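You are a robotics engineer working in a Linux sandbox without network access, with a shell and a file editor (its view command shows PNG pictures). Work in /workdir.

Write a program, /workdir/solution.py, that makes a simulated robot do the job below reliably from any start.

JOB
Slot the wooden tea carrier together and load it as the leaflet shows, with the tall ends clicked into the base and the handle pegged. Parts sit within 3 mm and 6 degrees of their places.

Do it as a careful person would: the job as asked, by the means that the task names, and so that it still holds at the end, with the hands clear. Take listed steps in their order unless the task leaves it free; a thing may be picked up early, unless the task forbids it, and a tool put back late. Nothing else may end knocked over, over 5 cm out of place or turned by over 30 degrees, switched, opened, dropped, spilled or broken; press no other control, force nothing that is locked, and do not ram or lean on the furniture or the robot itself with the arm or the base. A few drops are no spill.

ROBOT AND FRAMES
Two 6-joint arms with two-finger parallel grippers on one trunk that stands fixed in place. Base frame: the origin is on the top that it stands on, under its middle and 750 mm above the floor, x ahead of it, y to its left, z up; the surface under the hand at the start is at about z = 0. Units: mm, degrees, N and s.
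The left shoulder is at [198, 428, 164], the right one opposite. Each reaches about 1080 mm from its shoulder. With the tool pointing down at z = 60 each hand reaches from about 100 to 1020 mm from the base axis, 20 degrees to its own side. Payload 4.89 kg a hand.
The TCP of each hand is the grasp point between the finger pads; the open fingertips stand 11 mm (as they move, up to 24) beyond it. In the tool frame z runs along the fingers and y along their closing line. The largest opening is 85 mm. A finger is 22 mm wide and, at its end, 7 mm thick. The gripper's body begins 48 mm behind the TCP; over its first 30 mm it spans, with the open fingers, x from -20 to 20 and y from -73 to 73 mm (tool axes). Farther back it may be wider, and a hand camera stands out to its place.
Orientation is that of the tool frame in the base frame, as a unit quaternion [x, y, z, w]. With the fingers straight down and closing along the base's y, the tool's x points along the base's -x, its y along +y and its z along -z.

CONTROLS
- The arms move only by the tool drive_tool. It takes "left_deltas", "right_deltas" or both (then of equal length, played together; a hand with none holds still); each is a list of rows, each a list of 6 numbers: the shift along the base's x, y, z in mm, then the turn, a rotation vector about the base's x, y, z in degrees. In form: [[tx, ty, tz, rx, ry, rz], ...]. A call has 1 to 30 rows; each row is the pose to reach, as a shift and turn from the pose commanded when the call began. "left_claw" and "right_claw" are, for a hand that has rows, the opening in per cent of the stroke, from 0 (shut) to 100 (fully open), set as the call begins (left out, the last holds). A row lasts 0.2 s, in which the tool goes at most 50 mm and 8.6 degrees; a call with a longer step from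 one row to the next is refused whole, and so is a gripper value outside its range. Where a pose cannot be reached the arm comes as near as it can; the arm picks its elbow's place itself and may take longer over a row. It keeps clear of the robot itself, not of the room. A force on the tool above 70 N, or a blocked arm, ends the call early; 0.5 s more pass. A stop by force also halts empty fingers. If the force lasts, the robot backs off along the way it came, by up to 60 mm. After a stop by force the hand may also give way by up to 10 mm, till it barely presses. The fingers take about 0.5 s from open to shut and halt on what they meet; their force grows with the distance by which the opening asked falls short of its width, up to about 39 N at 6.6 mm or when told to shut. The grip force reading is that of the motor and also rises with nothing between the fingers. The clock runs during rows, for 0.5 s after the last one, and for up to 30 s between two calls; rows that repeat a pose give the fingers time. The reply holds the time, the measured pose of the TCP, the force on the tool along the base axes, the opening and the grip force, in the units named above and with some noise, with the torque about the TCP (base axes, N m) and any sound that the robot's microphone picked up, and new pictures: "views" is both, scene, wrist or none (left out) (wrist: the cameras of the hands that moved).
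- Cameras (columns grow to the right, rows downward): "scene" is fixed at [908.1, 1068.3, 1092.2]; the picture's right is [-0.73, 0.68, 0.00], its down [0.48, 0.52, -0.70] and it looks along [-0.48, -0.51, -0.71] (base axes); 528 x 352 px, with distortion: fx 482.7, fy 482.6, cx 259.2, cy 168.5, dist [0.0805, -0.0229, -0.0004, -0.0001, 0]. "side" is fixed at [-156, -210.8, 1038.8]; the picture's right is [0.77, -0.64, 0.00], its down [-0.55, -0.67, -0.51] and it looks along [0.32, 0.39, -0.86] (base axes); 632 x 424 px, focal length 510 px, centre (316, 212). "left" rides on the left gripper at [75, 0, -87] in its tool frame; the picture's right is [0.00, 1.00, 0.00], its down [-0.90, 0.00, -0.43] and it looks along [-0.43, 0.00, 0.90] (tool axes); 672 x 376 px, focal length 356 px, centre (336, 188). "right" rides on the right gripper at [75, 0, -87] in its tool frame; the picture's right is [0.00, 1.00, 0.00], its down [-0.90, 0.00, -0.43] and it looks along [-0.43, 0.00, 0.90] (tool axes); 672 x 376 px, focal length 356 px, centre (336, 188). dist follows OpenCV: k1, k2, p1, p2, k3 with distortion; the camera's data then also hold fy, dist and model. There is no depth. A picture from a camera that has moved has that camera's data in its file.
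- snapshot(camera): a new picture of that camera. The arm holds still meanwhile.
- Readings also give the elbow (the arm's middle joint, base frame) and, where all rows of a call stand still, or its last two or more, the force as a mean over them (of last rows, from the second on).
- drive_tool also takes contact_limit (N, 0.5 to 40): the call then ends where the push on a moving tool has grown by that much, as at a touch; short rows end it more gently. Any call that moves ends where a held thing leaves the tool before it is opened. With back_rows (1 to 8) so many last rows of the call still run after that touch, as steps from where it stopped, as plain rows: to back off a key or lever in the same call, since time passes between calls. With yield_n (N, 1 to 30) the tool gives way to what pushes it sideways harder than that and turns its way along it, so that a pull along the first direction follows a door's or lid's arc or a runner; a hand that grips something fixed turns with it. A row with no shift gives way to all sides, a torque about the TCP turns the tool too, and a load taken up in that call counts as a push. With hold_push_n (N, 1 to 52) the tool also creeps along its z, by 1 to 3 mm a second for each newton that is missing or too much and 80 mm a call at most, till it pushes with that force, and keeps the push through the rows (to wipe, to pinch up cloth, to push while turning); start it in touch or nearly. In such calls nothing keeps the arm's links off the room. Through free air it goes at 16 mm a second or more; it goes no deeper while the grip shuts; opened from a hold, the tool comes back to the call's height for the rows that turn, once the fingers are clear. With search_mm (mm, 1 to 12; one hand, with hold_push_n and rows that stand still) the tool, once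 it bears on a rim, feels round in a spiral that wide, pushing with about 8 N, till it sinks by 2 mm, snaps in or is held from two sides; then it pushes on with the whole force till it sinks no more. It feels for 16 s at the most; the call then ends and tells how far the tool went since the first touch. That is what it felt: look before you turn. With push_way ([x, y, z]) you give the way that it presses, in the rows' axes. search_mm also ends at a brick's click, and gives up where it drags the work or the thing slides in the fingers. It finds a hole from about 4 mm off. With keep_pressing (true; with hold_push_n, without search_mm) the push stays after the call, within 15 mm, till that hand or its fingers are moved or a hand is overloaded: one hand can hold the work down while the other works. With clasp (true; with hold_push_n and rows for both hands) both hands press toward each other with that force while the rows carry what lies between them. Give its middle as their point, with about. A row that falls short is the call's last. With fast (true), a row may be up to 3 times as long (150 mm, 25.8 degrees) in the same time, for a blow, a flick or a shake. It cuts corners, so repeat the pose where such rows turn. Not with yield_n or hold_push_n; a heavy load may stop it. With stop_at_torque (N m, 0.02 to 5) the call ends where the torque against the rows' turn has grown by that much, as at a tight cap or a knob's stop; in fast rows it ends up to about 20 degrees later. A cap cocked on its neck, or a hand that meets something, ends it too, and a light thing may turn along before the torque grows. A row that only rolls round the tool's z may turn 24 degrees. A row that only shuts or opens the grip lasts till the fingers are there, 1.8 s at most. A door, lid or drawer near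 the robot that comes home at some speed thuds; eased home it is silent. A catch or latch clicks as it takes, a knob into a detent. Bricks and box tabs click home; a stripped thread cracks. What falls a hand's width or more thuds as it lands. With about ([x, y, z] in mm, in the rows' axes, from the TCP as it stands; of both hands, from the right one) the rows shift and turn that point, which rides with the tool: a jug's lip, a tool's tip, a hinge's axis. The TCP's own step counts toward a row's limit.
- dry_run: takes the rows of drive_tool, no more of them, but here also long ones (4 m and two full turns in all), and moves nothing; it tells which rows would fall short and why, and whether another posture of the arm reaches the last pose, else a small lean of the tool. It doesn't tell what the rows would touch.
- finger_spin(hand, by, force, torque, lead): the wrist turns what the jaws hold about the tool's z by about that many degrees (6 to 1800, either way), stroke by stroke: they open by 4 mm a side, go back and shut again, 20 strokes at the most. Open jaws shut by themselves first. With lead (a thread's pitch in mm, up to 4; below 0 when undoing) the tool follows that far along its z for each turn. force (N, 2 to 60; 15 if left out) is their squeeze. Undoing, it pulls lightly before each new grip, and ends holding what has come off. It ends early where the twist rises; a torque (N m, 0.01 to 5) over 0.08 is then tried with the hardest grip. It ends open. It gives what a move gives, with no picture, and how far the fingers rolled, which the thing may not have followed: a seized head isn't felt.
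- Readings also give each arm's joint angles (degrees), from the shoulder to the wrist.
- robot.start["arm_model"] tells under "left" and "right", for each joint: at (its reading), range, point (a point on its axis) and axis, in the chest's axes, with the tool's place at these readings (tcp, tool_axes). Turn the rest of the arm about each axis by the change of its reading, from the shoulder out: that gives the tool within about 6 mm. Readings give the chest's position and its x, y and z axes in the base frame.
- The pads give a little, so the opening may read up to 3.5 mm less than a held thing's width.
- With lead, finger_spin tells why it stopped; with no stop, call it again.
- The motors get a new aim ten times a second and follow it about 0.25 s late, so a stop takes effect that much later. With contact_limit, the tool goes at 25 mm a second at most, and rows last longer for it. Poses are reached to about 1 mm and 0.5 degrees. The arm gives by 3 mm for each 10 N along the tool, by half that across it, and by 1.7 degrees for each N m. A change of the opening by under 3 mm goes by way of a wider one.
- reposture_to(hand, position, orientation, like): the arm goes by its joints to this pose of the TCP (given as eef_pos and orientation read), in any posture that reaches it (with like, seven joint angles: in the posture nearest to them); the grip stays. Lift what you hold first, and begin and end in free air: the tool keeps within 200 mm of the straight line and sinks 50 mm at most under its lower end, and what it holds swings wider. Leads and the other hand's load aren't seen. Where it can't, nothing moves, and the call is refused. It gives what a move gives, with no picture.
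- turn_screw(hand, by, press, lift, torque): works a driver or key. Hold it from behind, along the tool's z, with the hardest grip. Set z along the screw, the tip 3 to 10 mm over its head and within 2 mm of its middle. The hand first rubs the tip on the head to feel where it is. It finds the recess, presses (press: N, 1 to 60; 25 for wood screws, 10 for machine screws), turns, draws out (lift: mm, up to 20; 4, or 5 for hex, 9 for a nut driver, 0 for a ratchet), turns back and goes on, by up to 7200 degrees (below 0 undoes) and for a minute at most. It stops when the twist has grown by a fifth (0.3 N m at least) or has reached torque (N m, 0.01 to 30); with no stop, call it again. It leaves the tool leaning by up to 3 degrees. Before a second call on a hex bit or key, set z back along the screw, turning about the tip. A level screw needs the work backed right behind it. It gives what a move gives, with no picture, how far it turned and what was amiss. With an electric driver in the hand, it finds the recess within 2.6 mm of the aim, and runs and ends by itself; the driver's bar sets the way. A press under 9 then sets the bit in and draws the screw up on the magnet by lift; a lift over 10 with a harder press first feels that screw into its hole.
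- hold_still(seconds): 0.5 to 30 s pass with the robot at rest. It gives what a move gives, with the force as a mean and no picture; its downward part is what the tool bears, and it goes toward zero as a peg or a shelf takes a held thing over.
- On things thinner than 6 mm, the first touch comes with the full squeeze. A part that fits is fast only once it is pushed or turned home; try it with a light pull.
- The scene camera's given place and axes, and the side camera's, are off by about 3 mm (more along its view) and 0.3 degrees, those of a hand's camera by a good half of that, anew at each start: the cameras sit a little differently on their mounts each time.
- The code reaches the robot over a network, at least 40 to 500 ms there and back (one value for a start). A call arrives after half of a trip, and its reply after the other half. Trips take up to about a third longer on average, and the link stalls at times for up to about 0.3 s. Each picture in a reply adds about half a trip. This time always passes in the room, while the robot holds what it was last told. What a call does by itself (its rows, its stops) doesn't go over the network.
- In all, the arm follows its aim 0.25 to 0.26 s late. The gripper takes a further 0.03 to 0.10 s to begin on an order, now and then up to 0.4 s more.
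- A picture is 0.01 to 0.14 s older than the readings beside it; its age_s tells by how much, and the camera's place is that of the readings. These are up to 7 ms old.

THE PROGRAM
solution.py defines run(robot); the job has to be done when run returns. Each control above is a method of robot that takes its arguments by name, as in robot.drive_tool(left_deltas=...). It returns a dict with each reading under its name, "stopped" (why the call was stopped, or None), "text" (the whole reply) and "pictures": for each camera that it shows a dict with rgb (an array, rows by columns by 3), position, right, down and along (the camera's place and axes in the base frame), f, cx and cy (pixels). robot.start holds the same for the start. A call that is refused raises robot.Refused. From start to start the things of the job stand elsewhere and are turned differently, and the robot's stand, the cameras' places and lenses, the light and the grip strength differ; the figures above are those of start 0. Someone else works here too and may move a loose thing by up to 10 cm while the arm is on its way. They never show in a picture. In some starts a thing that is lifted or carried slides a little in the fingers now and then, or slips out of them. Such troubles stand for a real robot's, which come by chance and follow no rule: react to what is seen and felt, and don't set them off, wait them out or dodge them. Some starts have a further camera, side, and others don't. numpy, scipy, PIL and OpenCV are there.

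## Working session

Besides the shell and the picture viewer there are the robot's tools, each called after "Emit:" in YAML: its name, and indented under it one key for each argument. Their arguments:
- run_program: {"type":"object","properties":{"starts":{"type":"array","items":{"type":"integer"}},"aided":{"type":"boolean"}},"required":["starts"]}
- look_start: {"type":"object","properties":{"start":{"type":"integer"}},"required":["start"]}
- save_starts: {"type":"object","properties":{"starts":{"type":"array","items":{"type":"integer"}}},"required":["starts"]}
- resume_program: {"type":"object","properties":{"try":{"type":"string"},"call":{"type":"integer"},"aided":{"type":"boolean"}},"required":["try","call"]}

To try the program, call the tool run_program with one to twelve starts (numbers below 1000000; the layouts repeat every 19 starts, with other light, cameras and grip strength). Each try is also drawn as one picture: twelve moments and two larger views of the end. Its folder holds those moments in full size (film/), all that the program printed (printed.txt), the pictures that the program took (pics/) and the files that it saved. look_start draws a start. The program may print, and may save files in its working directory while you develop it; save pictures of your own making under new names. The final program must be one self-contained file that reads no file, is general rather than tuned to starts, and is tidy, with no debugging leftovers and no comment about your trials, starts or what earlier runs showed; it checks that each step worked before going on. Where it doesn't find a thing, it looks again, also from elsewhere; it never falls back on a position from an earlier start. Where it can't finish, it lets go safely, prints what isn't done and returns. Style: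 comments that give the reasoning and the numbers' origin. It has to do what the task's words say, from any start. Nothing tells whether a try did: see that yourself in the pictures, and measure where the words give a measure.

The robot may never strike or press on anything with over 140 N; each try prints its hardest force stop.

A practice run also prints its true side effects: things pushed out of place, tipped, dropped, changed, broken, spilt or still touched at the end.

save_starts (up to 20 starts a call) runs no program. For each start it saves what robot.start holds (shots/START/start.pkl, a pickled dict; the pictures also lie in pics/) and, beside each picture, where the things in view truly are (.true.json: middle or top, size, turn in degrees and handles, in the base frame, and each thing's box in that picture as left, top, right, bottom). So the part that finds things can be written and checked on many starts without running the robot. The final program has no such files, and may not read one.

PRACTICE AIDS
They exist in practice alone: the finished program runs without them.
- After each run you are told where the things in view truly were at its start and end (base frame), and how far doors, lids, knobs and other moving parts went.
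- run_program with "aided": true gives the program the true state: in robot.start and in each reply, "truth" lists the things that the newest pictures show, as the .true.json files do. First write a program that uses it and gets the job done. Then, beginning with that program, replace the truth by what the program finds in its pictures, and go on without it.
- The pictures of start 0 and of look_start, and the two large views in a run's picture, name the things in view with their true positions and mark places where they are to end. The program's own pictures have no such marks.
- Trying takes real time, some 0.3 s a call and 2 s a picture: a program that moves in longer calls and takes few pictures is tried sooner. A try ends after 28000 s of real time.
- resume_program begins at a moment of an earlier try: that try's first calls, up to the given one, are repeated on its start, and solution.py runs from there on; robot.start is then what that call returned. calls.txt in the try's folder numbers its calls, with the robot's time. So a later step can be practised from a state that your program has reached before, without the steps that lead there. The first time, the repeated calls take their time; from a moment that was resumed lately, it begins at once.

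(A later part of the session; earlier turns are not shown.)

```bash
cd /workdir && cat src/d_vision.py src/e_find.py
```

```text
# ---------------------------------------------------------------------------------------------
# Seeing: edge models fitted to the hand cameras' pictures
# ---------------------------------------------------------------------------------------------

LINEAR = ((np.arange(256) / 255) ** 2.2).astype(np.float32)  # grey levels as light


def edge_field(rgb):
    """Edge directions as doubled angles, so that an edge's two polarities agree. Contrast is
    relative, for shaded parts to count, and saturates well above the picture's grain."""
    levels = cv2.GaussianBlur(np.log(rgb.astype(np.float32) + 14), (0, 0), 0.8)
    gx, gy = (cv2.Sobel(levels, -1, *order, ksize=3) / 8 for order in ((1, 0), (0, 1)))
    xx, yy, xy = (np.sum(a * b, 2) for a, b in ((gx, gx), (gy, gy), (gx, gy)))
    floor = max(0.06 ** 2, 9 * np.median(xx + yy))
    return np.dstack([xx - yy, 2 * xy]) / (xx + yy + floor)[..., None]


class Sight:
    """What a hand's camera can see from a tool pose, with both arms in its way."""

    def __init__(self, arm, other, tool, q, picture):
        self.arm, self.mount, self.correction = arm, tool @ arm.lens, arm.eye
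        self.f, self.size = picture["f"], np.array(picture["rgb"].shape[1::-1])
        self.centre = np.array([picture["cx"], picture["cy"]]) - 0.5  # as an array index
        self.hands = [Thing(hand_shape(round(arm.gap)), tool),
                      Thing(hand_shape(round(other.gap)), other.tool)]
        self.links = np.concatenate(arm.link_balls(q)[0][:3] + other.link_balls(other.q)[0], 1)[0]

    @property
    def camera(self):
        return self.mount @ self.correction

    def project(self, points):
        """Array indices (column, row) of points; far outside for those behind the camera."""
        local = apply(inv(self.camera), points)
        return self.centre + self.f * local[..., :2] / np.maximum(local[..., 2:], 1e-3)

    def inside(self, pixels, border=2):
        return np.all((pixels > border) & (pixels < self.size - 1 - border), -1)

    def sees(self, points, things, own=None):
        """Which points are in the picture and not behind the robot or one of the things."""
        seen = self.inside(self.project(points), 5)
        seen[seen] = in_sight(self.camera[:3, 3], points[seen], [*self.hands, *things], self.links, own)
        return seen


class View(Sight):
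    """A hand camera's picture."""

    def __init__(self, arm, other, picture):
        super().__init__(arm, other, arm.tool, arm.q, picture)
        self.rgb = np.ascontiguousarray(picture["rgb"])
        self.light = LINEAR[self.rgb]
        self.field = edge_field(self.rgb)

    def edge_peaks(self, pixels, normals, reach):
        """Along each normal, the offsets and strengths of the four clearest colour steps."""
        offsets = np.arange(-reach - 1.5, reach + 1.6, 0.5)
        grid = pixels[:, None] + offsets[:, None] * normals[:, None]
        along = normals[:, None, ::-1] * (1, -1)
        profile = sum(cv2.remap(self.light, (grid + k * along).astype(np.float32), None,
                                cv2.INTER_CUBIC, borderMode=cv2.BORDER_REPLICATE) for k in (-1, 0, 1)) / 3
        profile = np.maximum(profile, 0)
        # A step is placed in linear light, where blur does not shift it, and weighed in grey levels.
        rise = norm(profile[:, 2:] - profile[:, :-2])
        grey = norm(np.sqrt(profile[:, 2:] + 0.002) - np.sqrt(profile[:, :-2] + 0.002))
        before, at, after = rise[:, :-2], rise[:, 1:-1], rise[:, 2:]
        strength = np.where((at >= before) & (at > after), grey[:, 1:-1], 0)
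        where = offsets[2:-2] + 0.25 * (before - after) / np.minimum(before - 2 * at + after, -1e-9)
        best = np.argsort(-strength, 1)[:, :4]
        return np.take_along_axis(where, best, 1), np.take_along_axis(strength, best, 1)


def in_sight(eye, points, things, balls, own=None):
    """Which points the eye sees past the things and the balls. The points lie on `own`."""
    seen = np.ones(len(points), bool)
    rays = points - eye
    lengths = norm(rays)
    rays = rays / lengths[:, None]

    def passing(centres):
        """How near each ray comes to each centre."""
        ahead = (centres - eye) @ rays.T
        nearest = np.clip(ahead, 0, lengths)
        return np.sqrt(np.maximum(norm(centres - eye)[:, None] ** 2 - nearest * (2 * ahead - nearest), 0))

    if len(balls):
        seen &= np.all(passing(balls[:, :3]) > balls[:, 3:], 0)
    for thing in things:
        near = seen & (passing(thing.middle[None])[0] < thing.shape.radius)
        if near.any():
            to_thing = inv(thing.pose)
            local = apply(to_thing, eye), apply(to_thing, points[near])
            grow = 1.5 if thing is not own else -4.0 if thing.shape.round else -1.0
            seen[near] = ~np.any([solid.hides(*local, grow) for solid in thing.shape.solids], 0)
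    return seen


def edges_in(view, members, things):
    """Points and tangents of the members' edges that the view shows apart from each other."""
    found = []
    for number, thing in enumerate(members):
        points, tangents, edge = thing.shape.edges_seen_from(apply(inv(thing.pose), view.camera[:3, 3]))
        points = apply(thing.pose, points)
        seen = view.sees(points, {*things, *members}, thing)
        found.append(np.c_[points, tangents @ thing.pose[:3, :3].T, edge + 1000 * number][seen])
    found = np.vstack(found)
    pixels = view.project(found[:, :3])
    ahead = view.project(found[:, :3] + found[:, 3:6]) - pixels
    scale = view.f / norm(found[:, :3] - view.camera[:3, 3])
    keep = norm(ahead) > 0.25 * scale  # not seen end-on
    return found[keep, :3], found[keep, 3:6], found[keep, 6]


def picture_normals(view, points, tangents):
    pixels = view.project(points)
    return pixels, unit(view.project(points + tangents) - pixels)[..., ::-1] * (1, -1)


class Body:
    """Things that move as one in a fit. `spread` is how far they may be off: shifts and turns
    in the axes of `frame`. Riders move along, but their edges do not count."""

    def __init__(self, members, spread=(1,) * 6, frame=None, riders=()):
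        self.members, self.spread = members, np.maximum(spread, 1e-3)
        # Rebuilt from six numbers, since rounding errors in a rotation would grow from fit to fit.
        self.frame = self.prior = twist(untwist(members[0].pose if frame is None else frame))
        self.offsets = {thing: twist(untwist(inv(self.frame) @ thing.pose)) for thing in (*members, *riders)}

    def shift(self, step):
        self.place(self.frame @ twist(step))

    def place(self, frame):
        self.frame = frame
        for thing, offset in self.offsets.items():
            thing.pose = frame @ offset


def levelled(group):
    """The body of the carrier or of a rack, set flat on the table. In a fit it may rise by
    about 1 mm, as the arms' readings are off by that much from place to place."""
    loose = [thing for thing in group if thing.shape.round or thing.shape is BAR]
    body = Body([thing for thing in group if thing not in loose], [4, 4, 1, 0.1, 0.1, 2], riders=loose)
    body.prior = pose(*body.frame[:2, 3], 0, yaw_of(body.frame))
    body.place(body.prior)
    return body


def fit(views, bodies, things, loose=None, doubt=(2.0, 1.0, 0.5)):
    """Moves the bodies until their edges lie on those in the views.

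    The camera of the arm `loose` may move as well. `doubt` is how many pixels the edges may be
    off, round by round.
    """
    camera_spread = np.array([2, 2, 2, 0.35, 0.35, 0.35])  # what the mounts and readings are off
    spread = np.concatenate([body.spread for body in bodies] + [camera_spread])
    nudge = np.zeros(6)
    for blur in doubt:
        sightings = []
        for index, body in enumerate(bodies):
            for view in views:
                points, tangents, edges = edges_in(view, body.members, things)
                if len(points):
                    pixels, normals = picture_normals(view, points, tangents)
                    offsets, strengths = view.edge_peaks(pixels, normals, np.ceil(2.5 * blur + 0.5))
                    sightings.append((index, view, apply(inv(body.frame), points), normals,
                                      np.sum(pixels * normals, 1)[:, None] + offsets,
                                      strengths ** 2 / (strengths ** 2 + 0.04 ** 2) * (strengths + 0.1),
                                      crowded(pixels, normals, edges)))
        for _ in range(6):
            off = np.concatenate([untwist(inv(b.prior) @ b.frame) for b in bodies] + [nudge])
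            normal, right = np.diag(spread ** -2.0), -off / spread ** 2
            for index, view, local, normals, peaks, strengths, crowd in sightings:
                to_camera = inv(view.camera) @ bodies[index].frame
                seen = apply(to_camera, local)
                misses = peaks - np.sum((view.centre + view.f * seen[:, :2] / seen[:, 2:]) * normals, 1)[:, None]
                likely = strengths * np.exp(-0.5 * (misses / blur) ** 2)
                miss = np.take_along_axis(misses, likely.argmax(1)[:, None], 1)[:, 0]
                weight = likely.max(1) / (likely.max(1) + 0.05) * np.where(crowd, 0.15, 1) / (0.3 + blur) ** 2
                slope = view.f / seen[:, 2:] * np.c_[normals, -np.sum(normals * seen[:, :2], 1) / seen[:, 2]]
                rows = np.zeros((len(miss), len(spread)))
                in_body = slope @ to_camera[:3, :3]
                rows[:, 6 * index:6 * index + 6] = np.c_[in_body, np.radians(np.cross(local, in_body))]
                if view.arm is loose:
                    rows[:, -6:] = -np.c_[slope, np.radians(np.cross(seen, slope))]
                normal += rows.T * weight @ rows
                right += rows.T @ (weight * miss)
            step = np.linalg.solve(normal, right)
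            for index, body in enumerate(bodies):
                body.shift(step[6 * index:6 * index + 6])
            nudge += step[-6:]
            for view in views:
                if view.arm is loose:
                    view.correction = view.correction @ twist(step[-6:])


def crowded(pixels, normals, edges):
    """Which edge points have another edge running beside them, too near to tell the two apart."""
    first, second = cKDTree(pixels).query_pairs(7, output_type="ndarray").T
    beside = ((edges[first] != edges[second]) & (np.abs(np.sum(normals[first] * normals[second], 1)) > 0.95)
              & (np.abs(np.sum((pixels[first] - pixels[second]) * normals[first], 1)) < 2.2)
              & (np.abs(np.sum((pixels[first] - pixels[second]) * normals[first], 1)) > 0.5))
    return np.isin(np.arange(len(pixels)), np.r_[first[beside], second[beside]])


def agreement(view, points, tangents, changes, blur=0.0):
    """How well the picture's edges run along the given ones after each of the pose changes:
    the sum over the points, from -1 to 1 each, and the number of points in the picture."""
    field = cv2.GaussianBlur(view.field, (0, 0), blur) if blur else view.field
    sums, counts = np.zeros((2, len(changes)))
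    to_camera = (inv(view.camera) @ changes).astype(np.float32)
    points, tangents = np.c_[points, np.ones(len(points))].T.astype(np.float32), tangents.T.astype(np.float32)
    for start in range(0, len(changes), 2000):
        part = np.s_[start:start + 2000]
        p, t = to_camera[part, :3] @ points, to_camera[part, :3, :3] @ tangents
        depth = np.maximum(p[:, 2], 1e-3)
        u, v = p[:, 0] / depth, p[:, 1] / depth
        du, dv = t[:, 0] - u * t[:, 2], t[:, 1] - v * t[:, 2]
        u, v = (np.float32(c) + np.float32(view.f) * w for c, w in zip(view.centre, (u, v)))
        found = cv2.remap(field, u, v, cv2.INTER_LINEAR)
        sums[part] = np.sum((found[..., 0] * (dv * dv - du * du) - found[..., 1] * 2 * du * dv)
                            / (du * du + dv * dv + 1e-6), 1)
        counts[part] = np.sum((u > 0) & (u < view.size[0] - 1) & (v > 0) & (v < view.size[1] - 1), 1)
    return sums, counts


def grid_of(ranges, steps):
    """Pose changes on a grid: six half-ranges and steps, for shifts and turns."""
    axes = [np.arange(-(r // s), r // s + 0.5) * s if r else [0.0] for r, s in zip(ranges, steps)]
    grid = np.stack(np.meshgrid(*axes, indexing="ij"), -1).reshape(-1, 6)
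    changes = np.tile(np.eye(4), (len(grid), 1, 1))
    changes[:, :3, :3] = Rotation.from_rotvec(grid[:, 3:], degrees=True).as_matrix()
    changes[:, :3, 3] = grid[:, :3]
    return changes


def scan(views, body, things, ranges, pixels=1.5):
    """Puts the body at the pose on a grid where its edges agree best, so that a fit does not
    settle on a neighbouring edge. Returns the mean agreement there."""
    middle = body.members[0].middle
    step = pixels * min(norm(view.camera[:3, 3] - middle) / view.f for view in views)
    lever = max(norm(t.middle - body.frame[:3, 3]) + 0.7 * t.shape.radius for t in body.members)
    frames = body.frame @ grid_of(ranges, [step] * 3 + [np.degrees(step / lever)] * 3)
    total = np.zeros((2, len(frames)))
    for view in views:
        points, tangents, _ = edges_in(view, body.members, things)
        if len(points):
            few = np.s_[::1 + len(points) // 160]
            total += agreement(view, points[few], tangents[few], frames @ inv(body.frame), pixels / 2)
    scores = total[0] / (total[1] + 10)
    body.place(frames[scores.argmax()])
    body.prior = body.frame
    return scores.max()


def support(views, members, things):
    """The mean agreement of the members' edges with the views where they now stand; it tends
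    to 0 where few of them are in sight."""
    total = np.zeros(2)
    for view in views:
        points, tangents, _ = edges_in(view, members, things)
        if len(points):
            total += np.ravel(agreement(view, points, tangents, np.eye(4)[None]))
    return total[0] / (total[1] + 8)


# ---------------------------------------------------------------------------------------------
# Finding things anywhere on the table
# ---------------------------------------------------------------------------------------------

TABLE = (-100.0, 740.0), (-640.0, 920.0)  # x and y of the part that is searched
# Edges agree by 0.5 to 0.9 where a thing is, by 0.3 if it is far and dim, and by 0.45 at the
# most where another thing mimics it from afar.
DOUBTFUL, PRESENT, SURE = 0.25, 0.38, 0.55

# Colours as ranges of log(red / blue) and log(red / green), wide enough for the cameras' casts.
TINTS = {CUP: ((-0.2, 0.6), (-0.2, 0.2)), CREAMER: ((-0.25, 0.9), (-0.2, 0.4)),
         POT: ((-2, -0.15), (-1, 0)), LID: ((-2, -0.3), (-1, -0.1)),
         PEG: ((0.3, 1.6), (0.1, 0.7)), RAIL: ((0.3, 2), (0.42, 2))}


def ring_points(radius, z):
    return [(radius * np.cos(a), radius * np.sin(a), z) for a in np.arange(12) * np.pi / 6]


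SKINS = {CUP: ring_points(26, 68), CREAMER: ring_points(21, 74), POT: ring_points(25, 58),
         LID: ring_points(18, 8), PEG: ring_points(2, 40), RAIL: beads((-100, 0, 41), (100, 0, 41), 20)}


def right_colour(views, thing, things):
    """Whether a thing has its colour in most of the views that show it."""
    if thing.shape not in TINTS:
        return True
    points, tints = apply(thing.pose, SKINS[thing.shape]), []
    for view in views:
        seen = view.sees(points, [other for other in things if other is not thing])
        columns, rows = np.round(view.project(points[seen])).astype(int).T
        levels = np.log(view.rgb[rows, columns] + 14.0)
        tints += list(levels[:, :1] - levels[:, [2, 1]])
    low, high = np.transpose(TINTS[thing.shape])
    return len(tints) > 0 and np.mean(np.all((tints > low) & (tints < high), 1)) > 0.4


class Chart:
    """The views redrawn on the table's grid as if all in them lay at one height. What truly
    lies at that height falls on the same cells in all of them."""

    def __init__(self, views, things, height, region, cell=2.0):
        self.cell = cell
        self.xs, self.ys = (np.arange(low, high, cell) for low, high in region)
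        points = np.stack(np.meshgrid(self.xs, self.ys, [height]), -1)[:, :, 0]
        self.edges = np.zeros(points.shape[:2], np.complex64)
        self.count = np.zeros(points.shape[:2], np.float32)
        self.warmth = np.zeros(points.shape[:2], np.float32)  # red above blue, as of bare wood
        for view in views:
            coarse = points[2::5, 2::5]
            seen = view.sees(coarse.reshape(-1, 3), things).reshape(coarse.shape[:2])
            seen = cv2.resize(seen.astype(np.float32), points.shape[1::-1]) > 0.7
            if seen.any():
                box = ndimage.find_objects(seen.astype(int))[0]
                rgb = cv2.remap(view.rgb, view.project(points[box]).astype(np.float32), None,
                                cv2.INTER_LINEAR, borderMode=cv2.BORDER_REPLICATE)
                self.edges[box] += seen[box] * (edge_field(rgb) @ (1, 1j))
                self.warmth[box] += seen[box] * (rgb[..., 0].astype(float) - rgb[..., 2])
                self.count[box] += seen[box]

    def agreement(self, points, tangents):
        """For a pattern of edges put down at each cell: the summed agreement, and the count."""
        cells = np.round(points[:, :2] / self.cell).astype(int)
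        reach = np.abs(cells).max()
        kernel = np.zeros((2 * reach + 1, 2 * reach + 1), np.complex64)
        kernel[cells[:, 1] + reach, cells[:, 0] + reach] = -(tangents[:, :2] @ (1, 1j)) ** 2

        def spread(values, weights):
            return cv2.filter2D(np.ascontiguousarray(values), -1, np.ascontiguousarray(weights),
                                borderType=cv2.BORDER_CONSTANT)

        return np.array([spread(self.edges.real, kernel.real) + spread(self.edges.imag, kernel.imag),
                         spread(self.count, np.abs(kernel))])

    def peaks(self, scores, least, yaws=0):
        """Poses on the table where the scores are highest for 12 mm around, the best first."""
        tops = (scores == ndimage.maximum_filter(scores, int(24 / self.cell))) & (scores > least)
        rows, columns = np.argwhere(tops)[np.argsort(-scores[tops])[:80]].T
        yaws = np.broadcast_to(yaws, scores.shape)[rows, columns]
        return [pose(x, y, 0, yaw) for x, y, yaw in zip(self.xs[columns], self.ys[rows], yaws)]


class Kit:
    """Things that stand together, as (shape, pose in the first one's frame); the heights of
    their clearest edges, and the turn after which they look the same."""

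    def __init__(self, members, heights, period=0, number=1):
        self.members, self.heights, self.period, self.number = members, heights, period, number
        self.shape = members[0][0]

    def at(self, frame):
        group = [Thing(shape, frame @ offset) for shape, offset in self.members]
        for thing in group:
            thing.group = group
        return group

    def pattern(self, height):
        """Points and tangents of the level top edges at one height."""
        rows = [np.c_[apply(offset, shape.samples[:, :3]), shape.samples[:, 3:6] @ offset[:3, :3].T]
                [np.maximum(shape.samples[:, 8], shape.samples[:, 11]) > 0.9] for shape, offset in self.members]
        rows = np.vstack(rows)
        rows = rows[np.abs(rows[:, 2] - height) < 1.5]
        return rows[:, :3], rows[:, 3:]


HERE = np.eye(4)
KITS = [Kit([(BASE, HERE)], [18], 180),
        Kit([(END_RACK, HERE)] + [(TALL_END if abs(y) > 20 else CROSS, pose(0, y, RACK_FLOOR))
                                  for y in (-60, -20, 20, 60)], [18, 57], 180),
        Kit([(RAIL_RACK, HERE)] + [(CENTRE if y < 0 else RAIL, pose(0, y, RACK_FLOOR))
                                   for y in (-40, 0, 40)], [18, 47], 360),
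        Kit([(BAR, pose(z=BAR_REST))], [38], 180), Kit([(BAR_RACK, HERE)], [24], 180),
        Kit([(CUP, HERE)], [68], number=4), Kit([(POT, HERE)], [58]), Kit([(LID, HERE)], [6.5, 26]),
        Kit([(CREAMER, HERE)], [74]), Kit([(PEG, HERE)], [], number=2)]
LYING = pose(z=7, pitch=90) @ pose(z=-36)  # a peg on its side, about the middle of its head


def edge_guesses(views, things, kit, region):
    """A list, in a list, of the poses at which a kit's top edges agree best with the charts."""
    layers = [(Chart(views, things, height, region, 3.5 if kit.period else 2.0), *kit.pattern(height))
              for height in kit.heights]
    chart = layers[0][0]
    best, best_yaw = np.full(chart.count.shape, -1.0), np.zeros(chart.count.shape)
    for yaw in np.arange(0, min(kit.period, 180) or 1, 3.0):
        turn = pose(yaw=yaw)
        total, count = sum(layer.agreement(apply(turn, points), apply(turn, tangents))
                           for layer, points, tangents in layers)
        scores = total / (count + 0.5 * sum(len(points) for _, points, _ in layers))
        best_yaw[scores > best] = yaw
        best = np.maximum(best, scores)
    return [chart.peaks(best, 0.1, best_yaw)]


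def peg_guesses(views, things, region):
    """Lists of poses of a standing and of a lying peg, where a spot of its head's size is warmer
    than its surroundings. It is too small to be told by its edges alone."""
    guesses = []
    for height, posture in ((40, HERE), (7, LYING)):
        chart = Chart(views, things, height, region)
        spot, around = (cv2.GaussianBlur(chart.warmth, (0, 0), width / chart.cell)
                        / (cv2.GaussianBlur(chart.count, (0, 0), width / chart.cell) + 0.2) for width in (4, 14))
        guesses.append([at @ posture for at in chart.peaks((spot - around) * (chart.count > 0), 6)])
    return guesses


def around(thing, reach):
    """The region of the table within reach of a thing."""
    return tuple((middle - reach, middle + reach) for middle in thing.middle[:2])


def overlaps(thing, others):
    """Whether a thing would stand inside one of the others."""
    low, high = thing.shape.low, thing.shape.high
    core = [(low + high) / 2 + (high - low) * np.array(share) for share in itertools.product(
        (-0.3, 0, 0.3), (-0.3, 0, 0.3), (-0.4, 0, 0.3))]
    return gaps_to(others, np.c_[apply(thing.pose, core), np.ones(len(core))][None])[0] < 0


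def fit_on_table(views, group, things, reach, swing):
    """Fits things that stand or lie on the table as one, within `reach` mm and `swing` degrees
    of their poses, and returns how well their edges then agree."""
    first = group[0]
    frame = pose(*apply(first.pose, (0, 0, 36 if first.shape is PEG else 0))[:2])
    body = Body(group, [4, 4, 0, 0, 0, swing and 10], frame)
    scan(views, body, things, [reach, reach, 0, 0, 0, swing])
    fit(views, [body], things)
    return support(views, group, things)


def sightings(views, things, kit, region=TABLE):
    """(agreement, things) for the places among the known things where a kit seems to stand,
    the likeliest first."""
    found = []
    for guesses in edge_guesses(views, things, kit, region) if kit.heights else peg_guesses(views, things, region):
        free = (guess for guess in guesses if not overlaps(kit.at(guess)[0], things))
        for guess in itertools.islice(free, kit.number + (1 if kit.period else 3)):
            swing = 180 if kit.shape is CREAMER or tilt_of(guess) > 45 else 3 if kit.period else 0
            for turn in (0, 180) if kit.period == 360 else (0,):
                group = kit.at(guess @ pose(yaw=turn))
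                score = fit_on_table(views, group, things, 5, swing)
                if all(right_colour(views, thing, things + group) for thing in group):
                    found.append((score, group))
    return sorted(found, key=lambda sighting: -sighting[0])


def find_leaflet(views):
    """The leaflet, as the place of a white border with something darker outside; or None."""
    def border(inset):
        up = np.array([0.5, 0, 0.866])
        corners = [up * v + Y * u for u, v in ((inset - 210, 300), (inset - 210, inset),
                                               (210 - inset, inset), (210 - inset, 300))]
        return np.vstack([np.linspace(start, end, 11) for start, end in zip(corners, corners[1:])])

    frames = pose(520, 140) @ grid_of([140, 600, 0, 0, 0, 12], [8, 12, 1, 1, 1, 3])
    total = np.zeros((2, len(frames)))
    for view in views:
        white = view.rgb.min(2) / np.float32(255)
        for part in np.array_split(np.arange(len(frames)), 8):
            inner, outer = (view.project(border(inset) @ frames[part, :3, :3].transpose(0, 2, 1)
                                         + frames[part, None, :3, 3]).astype(np.float32) for inset in (10, -10))
            seen = view.inside(inner) & view.inside(outer)
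            step = cv2.remap(white, inner, None, cv2.INTER_LINEAR) - cv2.remap(white, outer, None, cv2.INTER_LINEAR)
            total[:, part] += np.sum(step * seen, 1), np.sum(seen, 1)
    leaflet = Thing(LEAFLET, frames[np.argmax(total[0] / (total[1] + 20))])
    return leaflet if fit_on_table(views, [leaflet], [], 14, 3) > PRESENT else None


def find_in_hand(views, body, things):
    """Puts a held thing, whose body has the tool's frame, where it shows best. Between the pads
    it can only slide and turn in their plane; a small slide is likelier than a large one."""
    start, tried = body.frame, []
    for ranges, pixels in (([4, 0, 4, 0, 3, 0], 1.5), ([24, 0, 18, 0, 36, 0], 3.5)):
        body.place(start)
        scan(views, body, things, ranges, pixels)
        scan(views, body, things, [3, 0, 3, 0, 2, 0], 1.0)
        tried.append((support(views, body.members, things) - 0.05 * len(tried), body.frame))
    body.place(max(tried, key=lambda option: option[0])[1])
    body.prior = body.frame
```

```bash
cd /workdir && cat src/f_eyes.py src/g_plan.py
```

```text
# ---------------------------------------------------------------------------------------------
# Looking about
# ---------------------------------------------------------------------------------------------

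CAMERA_TILT = 25.5  # of a hand camera's view against the fingers
SURVEY_HEIGHT = 520.0  # 1.5 mm a pixel, so that a peg's head is 10 pixels wide


class Eyes:
    """Takes the cameras where they can see, and keeps the things' poses up to date."""

    def __init__(self, rig):
        self.rig, self.robot = rig, rig.robot
        self.spots = np.array([(x, y, 30.0) for x in range(-90, 671, 40) for y in range(-590, 811, 40)])

    def look(self, arm):
        picture = self.robot.snapshot(camera=arm.name)["pictures"][arm.name]
        arm.tool = moved(camera_pose(picture) @ inv(arm.lens), arm.level * Z)  # the newest reading
        if arm.held:
            arm.held.pose = arm.tool @ arm.grip
        return View(arm, self.rig.other(arm), picture)

    def vantages(self, arm, points, distances, downs, heading=None, subject=(), runs=()):
        """(cost, tool pose) from which the arm's camera sees the points, the best first.

        The camera stands at one of the distances, looks down at one of the angles, and as nearly
        along `heading` as it can. `runs` are what the other arm has to do meanwhile.
        """
        rig, other, middle = self.rig, self.rig.other(arm), points.mean(0)
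        tools, costs = [], []
        for yaw, (i, down), (j, distance) in itertools.product(
                range(0, 360, 15), enumerate(downs), enumerate(distances)):
            # The fingers hang into the picture, so the subject goes 8 degrees below its middle.
            tool = tool_at(0, 0, 0, yaw, 98 - down - CAMERA_TILT)
            eye = middle - distance * pose(yaw=yaw, pitch=down)[:3, 0]
            tools.append(moved(tool, eye - (tool @ arm.lens)[:3, 3]))
            askew = 0 if heading is None else min(abs(wrap(yaw - h)) for h in np.atleast_1d(heading))
            costs.append(6 * i + 4 * j + (askew / 12) ** 2)
        angles = arm.solve(tools)
        costs = np.array(costs) + 0.04 * norm(angles - arm.q)
        picture = self.robot.start["pictures"][arm.name]
        things = [thing for thing in rig.things if thing not in subject]
        partner = None if runs else rig.post(other)
        found = []
        for k in np.argsort(costs)[:np.isfinite(costs).sum()]:
            if found and costs[k] > min(cost for cost, _ in found):
                break
            if rig.slack(arm, angles[k], partner=partner)[0] < 3:
                continue
            sight = Sight(arm, other, tools[k], angles[k], picture)
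            if not runs:  # the other arm can be sent out of the way
                sight.hands.pop()
            hidden = 1 - sight.sees(points, things).mean()
            if hidden < 0.7 and (not runs or rig.room_for(other, runs, arm.all_balls(angles[k])) >= 0):
                found.append((costs[k] + 100 * hidden, tools[k]))
        return sorted(found, key=lambda option: option[0])

    def view_of(self, arms, points, distances, downs, heading=None, subject=(), runs=()):
        """A picture of the points by whichever of the arms sees them best; None if none can."""
        options = [(cost, arm, tool) for arm in arms
                   for cost, tool in self.vantages(arm, points, distances, downs, heading, subject, runs)]
        for _, arm, tool in sorted(options, key=lambda option: option[0])[:3]:
            try:
                self.rig.travel(arm, tool, alone=bool(runs))
            except NoWay:
                continue
            return self.look(arm)
        return None

    def next_survey_view(self, earlier, region=TABLE):
        """Takes the picture that adds the most to the earlier ones of a region of the table."""
        rig, options = self.rig, []
        low, high = np.transpose(region)
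        spots = self.spots[np.all((self.spots[:, :2] > low) & (self.spots[:, :2] < high), 1)]
        wanted = np.ones(len(spots))
        for view in earlier:
            near = np.minimum(600 / norm(spots - view.camera[:3, 3]), 1) ** 4
            wanted *= 1 - 0.7 * near * view.sees(spots, KEEP_OUT)
        # A shoulder that turns outward sweeps low over the table, where the tall ends may stand.
        wary = not any(thing.shape is TALL_END for thing in rig.things)
        for arm in rig.arms:
            tools = []
            for x, y, yaw, down in itertools.product(range(50, 501, 150), range(-550, 751, 130),
                                                     range(0, 360, 30), (90, 70)):
                tool = tool_at(0, 0, 0, yaw, 98 - down - CAMERA_TILT)
                tools.append(moved(tool, (x, y, SURVEY_HEIGHT) - (tool @ arm.lens)[:3, 3]))
            angles = arm.solve(tools)
            picture = self.robot.start["pictures"][arm.name]
            sight = Sight(arm, rig.other(arm), arm.tool, arm.q, picture)
            for tool, q in zip(tools, angles):
                if q[0] > (-45 if wary else -120):
                    sight.mount = tool @ arm.lens
                    worth = wanted * np.minimum(600 / norm(spots - sight.mount[:3, 3]), 1) ** 4
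                    worth *= sight.inside(sight.project(spots), 15) / (1 + norm(q - arm.q) / 1000)
                    worth *= min([1] + [0.2 + norm(view.mount[:3, 3] - sight.mount[:3, 3]) / 300
                                        for view in earlier])
                    options.append((worth.sum(), worth, arm, tool, q))
        options.sort(key=lambda option: -option[0])
        tried = []
        for most, worth, arm, tool, q in options[:400]:
            if tried and 0.8 * most < max(option[0] for option in tried):
                break
            if rig.slack(arm, q)[0] > 0:
                sight = Sight(arm, rig.other(arm), tool, q, self.robot.start["pictures"][arm.name])
                tried.append((worth[sight.sees(spots, KEEP_OUT)].sum(), arm, tool))
        for _, arm, tool in sorted(tried, key=lambda option: -option[0])[:8]:
            try:
                rig.travel(arm, tool, alone=True)
            except NoWay:
                continue
            return self.look(arm)
        raise Trouble("no hand can get a further view of the table")

    def calibrate(self, base):
        """Measures how each camera sits on its mount, and each arm's height error.

        The base is the gauge: it must come out the same from above and from two sides, and flat
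        on the table.
        """
        rig = self.rig
        corners = apply(base.pose, [(x, y, BASE_TOP) for x in (-134, 0, 134) for y in (-98, 0, 98)])
        for arm in rig.arms:
            toward = np.degrees(np.arctan2(*(base.middle - arm.hub)[1::-1]))
            views = [self.view_of([arm], corners, (320, 370, 430), downs, toward + turn, [base])
                     for downs, turn in (((85, 75), 0), ((52, 62, 72), -65), ((52, 62, 72), 65))]
            views = [view for view in views if view]
            body = Body([base], [5, 5, 3, 0.3, 0.3, 2])
            scan(views[:1], body, rig.things, [9, 9, 0, 0, 0, 3])
            fit(views, [body], rig.things, arm, (4, 2, 1, 0.5, 0.5))
            if support(views, [base], rig.things) < PRESENT:
                raise Trouble("the base is not where it was seen")
            arm.eye, arm.level = views[0].correction, -base.pose[2, 3]
            arm.tool, arm.aim = moved(arm.tool, arm.level * Z), moved(arm.aim, arm.level * Z)
            base.pose = pose(*base.pose[:2, 3], 0, yaw_of(base.pose))

    def survey(self):
        """Finds all that is on the table, large things first so that they mask the small."""
        rig = self.rig
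        for arm in rig.arms:
            rig.line(arm, moved(arm.tool, (420 - arm.tool[2, 3]) * Z))
        rig.guesses = [Thing(Shape("leaflet's side", [block(400, 800, -700, 900, 0, 280)]), HERE)]
        views, leaflet = [], None
        while len(views) < 7 or leaflet is None:
            if len(views) == 14:
                raise Trouble("the leaflet is nowhere to be seen")
            views.append(self.next_survey_view(views))
            leaflet = find_leaflet(views) if len(views) >= 7 else None
        rig.things, rig.guesses = [leaflet], []
        for kit in KITS[:2]:
            self.find(kit, views)
        self.calibrate(rig.things[1])
        for view in views:
            view.mount, view.correction = moved(view.mount, view.arm.level * Z), view.arm.eye
        for kit in KITS[2:]:
            bar = [thing for thing in rig.things if thing.shape is BAR]
            self.find(kit, views, around(bar[0], 150) if kit.shape is BAR_RACK else TABLE)
        centre = [thing for thing in rig.things if thing.shape is CENTRE]
        scan(views, Body(centre), rig.things, [20, 0, 0, 0, 0, 0], 0.7)  # its slot is 40 mm too long

    def find(self, kit, views, region=TABLE, tries=8):
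        """Adds the things of a kit that are not yet known. Doubtful ones get a closer look, and
        while one is missing the region is viewed from further places."""
        rig, doubted = self.rig, []
        for _ in range(tries):
            for score, group in sightings(views, KEEP_OUT + rig.things, kit, region) if views else ():
                if score < DOUBTFUL or overlaps(group[0], rig.things + doubted):
                    continue
                if score > SURE or self.closer_look(group):
                    rig.things += group
                    if sum(thing.shape is kit.shape for thing in rig.things) >= kit.number:
                        return group
                else:
                    doubted.append(group[0])
            views.append(self.next_survey_view(views, region))
        raise Trouble(f"a {kit.shape.name} is nowhere to be seen")

    def find_again(self, group):
        """Finds things that were moved or dropped: near where they were, else anywhere."""
        rig, first = self.rig, group[0]
        kit = next(kit for kit in KITS if kit.shape is first.shape)
        if len(group) > 1:
            kit = Kit([(thing.shape, inv(first.pose) @ thing.pose) for thing in group], kit.heights, 360)
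        known = rig.things
        rig.things, rig.guesses = [thing for thing in known if thing not in group], group
        try:
            views = []
            try:
                found = self.find(kit, views, around(first, 130 + first.shape.radius), 4)
            except Trouble:
                found = self.find(kit, views)
            for thing, twin in zip(group, found):
                thing.pose = twin.pose
        finally:
            rig.things, rig.guesses = known, []

    def close_view(self, group, downs):
        """A picture of the things by whichever hand sees them best, or None."""
        points = np.vstack([apply(thing.pose, thing.shape.samples[::5, :3]) for thing in group])
        distances = (300, 350, 420) if group[0].shape.round else (400, 460)
        return self.view_of(self.rig.arms, points, distances, downs, subject=group)

    def closer_look(self, group):
        things = self.rig.things
        self.rig.things = things + group
        try:
            view = self.close_view(group, (70, 85, 55))
        finally:
            self.rig.things = things
        return view is not None and self.confirm(group, [view])

    def locate(self, arm, group):
        """Fits things to a picture from where the hand is, else to one from a better place.
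        Returns whether the hands have stayed where they were."""
        if self.confirm(group, [self.look(arm)]):
            return True
        if not self.closer_look(group):
            raise Missing(group)
        return False

    def confirm(self, group, views, reach=9.0):
        """Fits things that stand on the table as one, near where they are believed to be.
        Returns whether they are there; if not, the belief stays."""
        things, before = self.rig.things, [thing.pose for thing in group]
        first = group[0]
        swing = 180 if first.shape is CREAMER else 12 if tilt_of(first.pose) > 45 else 0 if first.shape.round else 3
        if (fit_on_table(views, group, things, reach, swing) > PRESENT
                and right_colour(views, first, things)):
            return True
        for thing, old in zip(group, before):
            thing.pose = old
        return False


# ---------------------------------------------------------------------------------------------
# Choosing a hand and a grip for a move from the table to a place
# ---------------------------------------------------------------------------------------------

LEAN_COSTS = {0: 0, 15: 6, 30: 14, 45: 24, 60: 36}


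class Grip:
    """The tool's pose in a thing's frame, the width between the pads there, and the openings
    to come and to go with. The cheaper grips are preferred."""

    def __init__(self, cost, tool, width, come, go):
        self.cost, self.tool, self.width, self.come, self.go = cost, tool, width, come, go


def leans(most):
    """(cost, lean) up to the given one, either way."""
    return [(cost, side * lean) for lean, cost in LEAN_COSTS.items() if lean <= most
            for side in ((1, -1) if lean else (1,))]


def pinch(x, y, yaw, lean, floor, top, width):
    """The tool pose that has the pads' lowest corner at the height `floor`, and the part of
    the 22 mm pads that is below `top` centred on (x, y)."""
    side, rise = np.sign(lean) or 1, (top - floor) / 2
    sine, cosine = np.sin(np.radians(abs(lean))), np.cos(np.radians(lean))
    # Where the pads' section at half that height begins and ends, from the corner toward the wrist.
    ends = (max(-rise * cosine / (sine + 1e-9), (rise * sine - 22) / cosine), rise * sine / cosine)
    tool = tool_at(0, 0, 0, 0, lean)
    corner = apply(tool, (11 * side, 0, fingertip(width)))
    return pose(x, y, 0, yaw) @ moved(tool, (side * np.mean(ends), 0, floor) - corner)


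def grips_for(thing):
    """The grips on a thing as it stands."""
    shape = thing.shape

    def on_board(floor, places):
        return [Grip(cost + abs(x) / 4, pinch(x, 0, yaw, lean, floor, floor + 30, 8), 8, 24, 16)
                for x in places for yaw in (0, 180) for cost, lean in leans(30)]

    def on_wall(radius, top, width):
        """One finger inside. Its flat pad bridges the wall's curve, which adds 2.7 mm."""
        return [Grip(cost + extra, pinch(0, radius - width / 2, yaw, lean, top - depth, top, width),
                     width, 22, 13)
                for extra, depth in ((0, 18), (3, 13)) for yaw in (0, 180) for cost, lean in leans(15)]

    def round_rim(extra, top, width, yaws):
        return [Grip(extra + cost + abs(wrap(yaw, 180)) / 3, pinch(0, 0, yaw, lean, top - 21, top, width),
                     width, width + 18, width + 9) for yaw in yaws for cost, lean in leans(60)]

    if shape is TALL_END:  # the pads bear above and below the window
        return on_board(94, [0])
    if shape is CROSS:     # the tips stay 8 mm above the rack
        return on_board(21, [0, -37, 37])
    if shape in (CENTRE, RAIL):
        return on_board(18, [0, -12, 12] + ([-76, 76] if shape is RAIL else []))
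    if shape is BAR:       # by the 31 mm that stay outside the tall end, or by the middle
        floor = -2 if thing.pose[2, 3] > 5 else 2  # on its rack, or on the table
        return [Grip(cost, pinch(x, 0, yaw, lean, floor, 14, 18), 18, 34, 28)
                for x in (-137, 0) for yaw in (0, 180) for cost, lean in leans(30)]
    if shape is PEG and tilt_of(thing.pose) > 45:  # leaning one way now, and the other way later
        return [Grip(abs(lean - 45), inv(LYING) @ pinch(4, 0, yaw, lean * (1 if yaw else -1), 1.5, 15, 15),
                     15, 32, 24) for yaw in (0, 180) for lean in (45, 35, 55)]
    if shape is PEG:       # off the pads' middle, which else would rub on the tall end
        return [Grip(cost, pinch(x, 0, 0, lean, 27, 50, 15), 15, 32, 24)
                for x in (-3, 3) for cost, lean in leans(60)]
    if shape is CUP:       # fingers round a cup would meet the tall end or the bar
        return on_wall(27.5, 68, 5.9) + round_rim(10, 68, 55, [0])
    if shape is POT:
        return on_wall(27, 58, 6.2) + round_rim(10, 58, 54, [0])
    if shape is CREAMER:   # beside the spout
        return round_rim(0, 74, 43, [yaw + turn for yaw in (0, 180) for turn in (0, -22, 22, -44, 44)])
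    return [Grip(cost, pinch(0, 0, 0, lean, 12.5, 27, 15), 15, 36, 24) for cost, lean in leans(60)]


def same_looking(shape):
    """The turns after which a thing is as it was."""
    if shape is CREAMER:
        return [np.eye(4)]
    return [pose(yaw=yaw) for yaw in range(0, 360, 15 if shape.round else 180)]


class Place:
    """A part's pose on its host and the poses on its way there, in the host's frame. It may be
    let go `drop` mm above."""

    def __init__(self, host, at, way, cost=0, drop=0):
        self.host, self.at, self.way, self.cost, self.drop = host, at, way, cost, drop

    @property
    def pose(self):
        return self.host.pose @ self.at


def lifted(tool, gap, load=None):
    """The tool pose straight above from which hand and load pass over everything."""
    points = apply(tool, hand_balls(round(gap))[:, :3])
    if load:
        points = np.vstack([points, apply(tool @ load[1], load[0].balls[:, :3])])
    return moved(tool, max(OVER_ALL + 5 - points[:, 2].min(), 5) * Z)


class Plan:
    """Who takes a thing how, and to which place. The turns are from same_looking."""

    def __init__(self, arm, thing, grip, turn_in=HERE, place=None, turn_out=HERE):
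        self.arm, self.thing, self.grip = arm, thing, grip
        self.turn_in, self.place, self.turn_out = turn_in, place, turn_out

    @property
    def grasp(self):
        return self.thing.pose @ self.turn_in @ self.grip.tool

    @property
    def goal(self):
        return self.place.pose @ self.turn_out

    @property
    def hold(self):
        """The thing's pose in the tool frame: as measured once it is held."""
        return self.arm.grip if self.arm.held else inv(self.grip.tool)

    def tools(self):
        """The tool's poses from the start of the way to the place."""
        place = self.place
        return [place.host.pose @ T @ self.turn_out @ inv(self.hold) for T in (*place.way, place.at)]

    def taking(self, things):
        """The runs down to the thing and up with it."""
        thing, grip = self.thing, self.grip
        tool, load = self.grasp, (thing.shape, inv(grip.tool))
        under = [thing] + [other for other in things if other.shape in (END_RACK, RAIL_RACK, BAR_RACK)
                           and norm(other.middle - thing.middle) < 100 and not thing.shape.round]
        return [Run([lifted(tool, grip.come), tool], grip.come, gripped=[thing], margin=1.5),
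                Run([tool, lifted(tool, grip.width, load)], grip.width, load, [thing], under, margin=1)]

    def putting(self):
        """The runs into the place and away from it."""
        *way, end = self.tools()
        end, load = moved(end, self.place.drop * Z), (self.thing.shape, self.hold)
        return [Run([lifted(way[0], self.grip.width, load), *way, end], self.grip.width, load,
                    [self.thing], self.place.host.group, margin=1.5),
                Run([end, lifted(end, self.grip.go)], self.grip.go, gripped=[self.thing], margin=1.5)]


class Planner:
    """Finds the cheapest plans, away from the tool poses at which an arm has had trouble."""

    def __init__(self, rig):
        self.rig, self.shunned = rig, []

    def cheapest(self, plans, runs_of, extras, bound):
        """(cost, plan) of the best of plans that share arm, thing and grip; (inf, None) if none
        is below the bound. Short joint moves are preferred, and room to spare."""
        def tightness(slack):
            return np.where(slack < 0, np.inf, 2.5 * np.maximum(8 - slack, 0))

        rig, arm, best = self.rig, plans[0].arm, (np.inf, None)
        post, runs = rig.post(rig.other(arm)), [runs_of(plan) for plan in plans]
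        ends = [first.poses[-1] for first, _ in runs]
        angles = arm.solve(ends)
        costs = extras + 0.02 * norm(angles - arm.q) + 0.03 * np.maximum(np.abs(angles[:, 5]) - 120, 0)
        for tool in (tool for who, tool in self.shunned if who is arm):
            costs += [np.interp(norm(delta(tool, end)), (0, 25, 100, 150), (60, 20, 10, 0)) for end in ends]
        # The pose in which the two runs meet tells the least that each plan can cost.
        least, live = np.full(len(plans), np.inf), costs < bound
        if live.any():
            slack = np.min([rig.slack(arm, angles[live], run, post) for run in runs[0]], 0)
            least[live] = costs[live] + tightness(slack)
        for k in np.argsort(least):
            if least[k] >= min(bound, best[0] - 3):
                break
            cost = costs[k] + tightness(rig.room_for(arm, runs[k], post))
            if cost < min(bound, best[0]) and any(True for _ in rig.rests_for(arm, runs[k])):
                best = cost, plans[k]
        return best

    def best_put(self, arm, thing, grip, places, bound=np.inf):
        plans = [Plan(arm, thing, grip, HERE, place, turn) for place in places
                 for turn in same_looking(thing.shape)]
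        return self.cheapest(plans, Plan.putting, np.array([plan.place.cost for plan in plans]), bound)

    def choose(self, things, places):
        """The cheapest plan that takes one of the things to one of the places, or None."""
        least, best = np.inf, None
        options = [(grip, thing) for thing in things for grip in grips_for(thing)]
        for grip, thing in sorted(options, key=lambda option: option[0].cost):
            for arm in self.rig.arms:
                plans = [Plan(arm, thing, grip, turn) for turn in same_looking(thing.shape)]
                cost, plan = self.cheapest(plans, lambda p: p.taking(self.rig.things), grip.cost, least)
                more, put = self.best_put(arm, thing, grip, places, least - cost) if plan else (0, None)
                if put:
                    plan.place, plan.turn_out = put.place, put.turn_out
                    least, best = cost + more, plan
        return best

    def in_place(self, thing, place):
        """A plan to grasp a thing at the start of a place's way, where it stands, or None."""
        for grip, arm in itertools.product(sorted(grips_for(thing), key=lambda grip: grip.cost), self.rig.arms):
            plan = self.best_put(arm, thing, grip, [place])[1]
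            if plan:
                plan.turn_in = plan.turn_out
                return plan
        return None

    def slots(self, thing):
        """The free places for a board in its rack."""
        return [Place(rack, at, [moved(at, 26 * Z), moved(at, 18 * Z)])
                for kit in KITS for shape, at in kit.members[1:] if shape is thing.shape
                for rack in self.rig.things if rack.shape is kit.shape
                if all(abs((inv(rack.pose) @ other.pose)[1, 3] - at[1, 3]) > 10 for other in rack.group[1:])]

    def spots(self, thing, count=6):
        """Places on the open table, well within both arms' reach, where a thing can be set down."""
        grid = np.array([(x, y, 30, 0) for x in range(120, 581, 20) for y in range(-500, 601, 20)], float)
        others = [other for other in self.rig.things + KEEP_OUT if other is not thing]
        room = gaps_to(others, grid[:, None], 200) - norm(thing.shape.high[:2])
        near, far = np.sort([norm(grid[:, :2] - arm.hub[:2]) for arm in self.rig.arms], 0)
        costs = np.where(room < 12, np.inf, 0.3 * np.maximum(70 - room, 0) + 0.2 * np.maximum(280 - near, 0)
                         + 0.05 * np.maximum(far - 850, 0) + 0.01 * norm(grid[:, :3] - thing.middle))
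        places = []
        for _ in range(count):
            k = costs.argmin()
            if np.isfinite(costs[k]):
                for yaw in range(0, 360, 45) if len(same_looking(thing.shape)) < 3 else [0]:
                    at = pose(*grid[k, :2], 0, yaw)
                    places.append(Place(GROUND, at, [moved(at, 20 * Z)], costs[k]))
                costs[norm(grid - grid[k]) < 110] = np.inf
        return places

    def relay(self, thing, places):
        """A plan to a spot on the table from which another grip or hand can take a thing on."""
        spots, start = self.spots(thing), thing.pose
        for _ in range(4):
            plan = self.choose([thing], spots) if spots else None
            if plan is None:
                return None
            thing.pose = plan.goal
            onward = self.choose([thing], places)
            thing.pose = start
            if onward:
                return plan
            spots.remove(plan.place)
        return None
```

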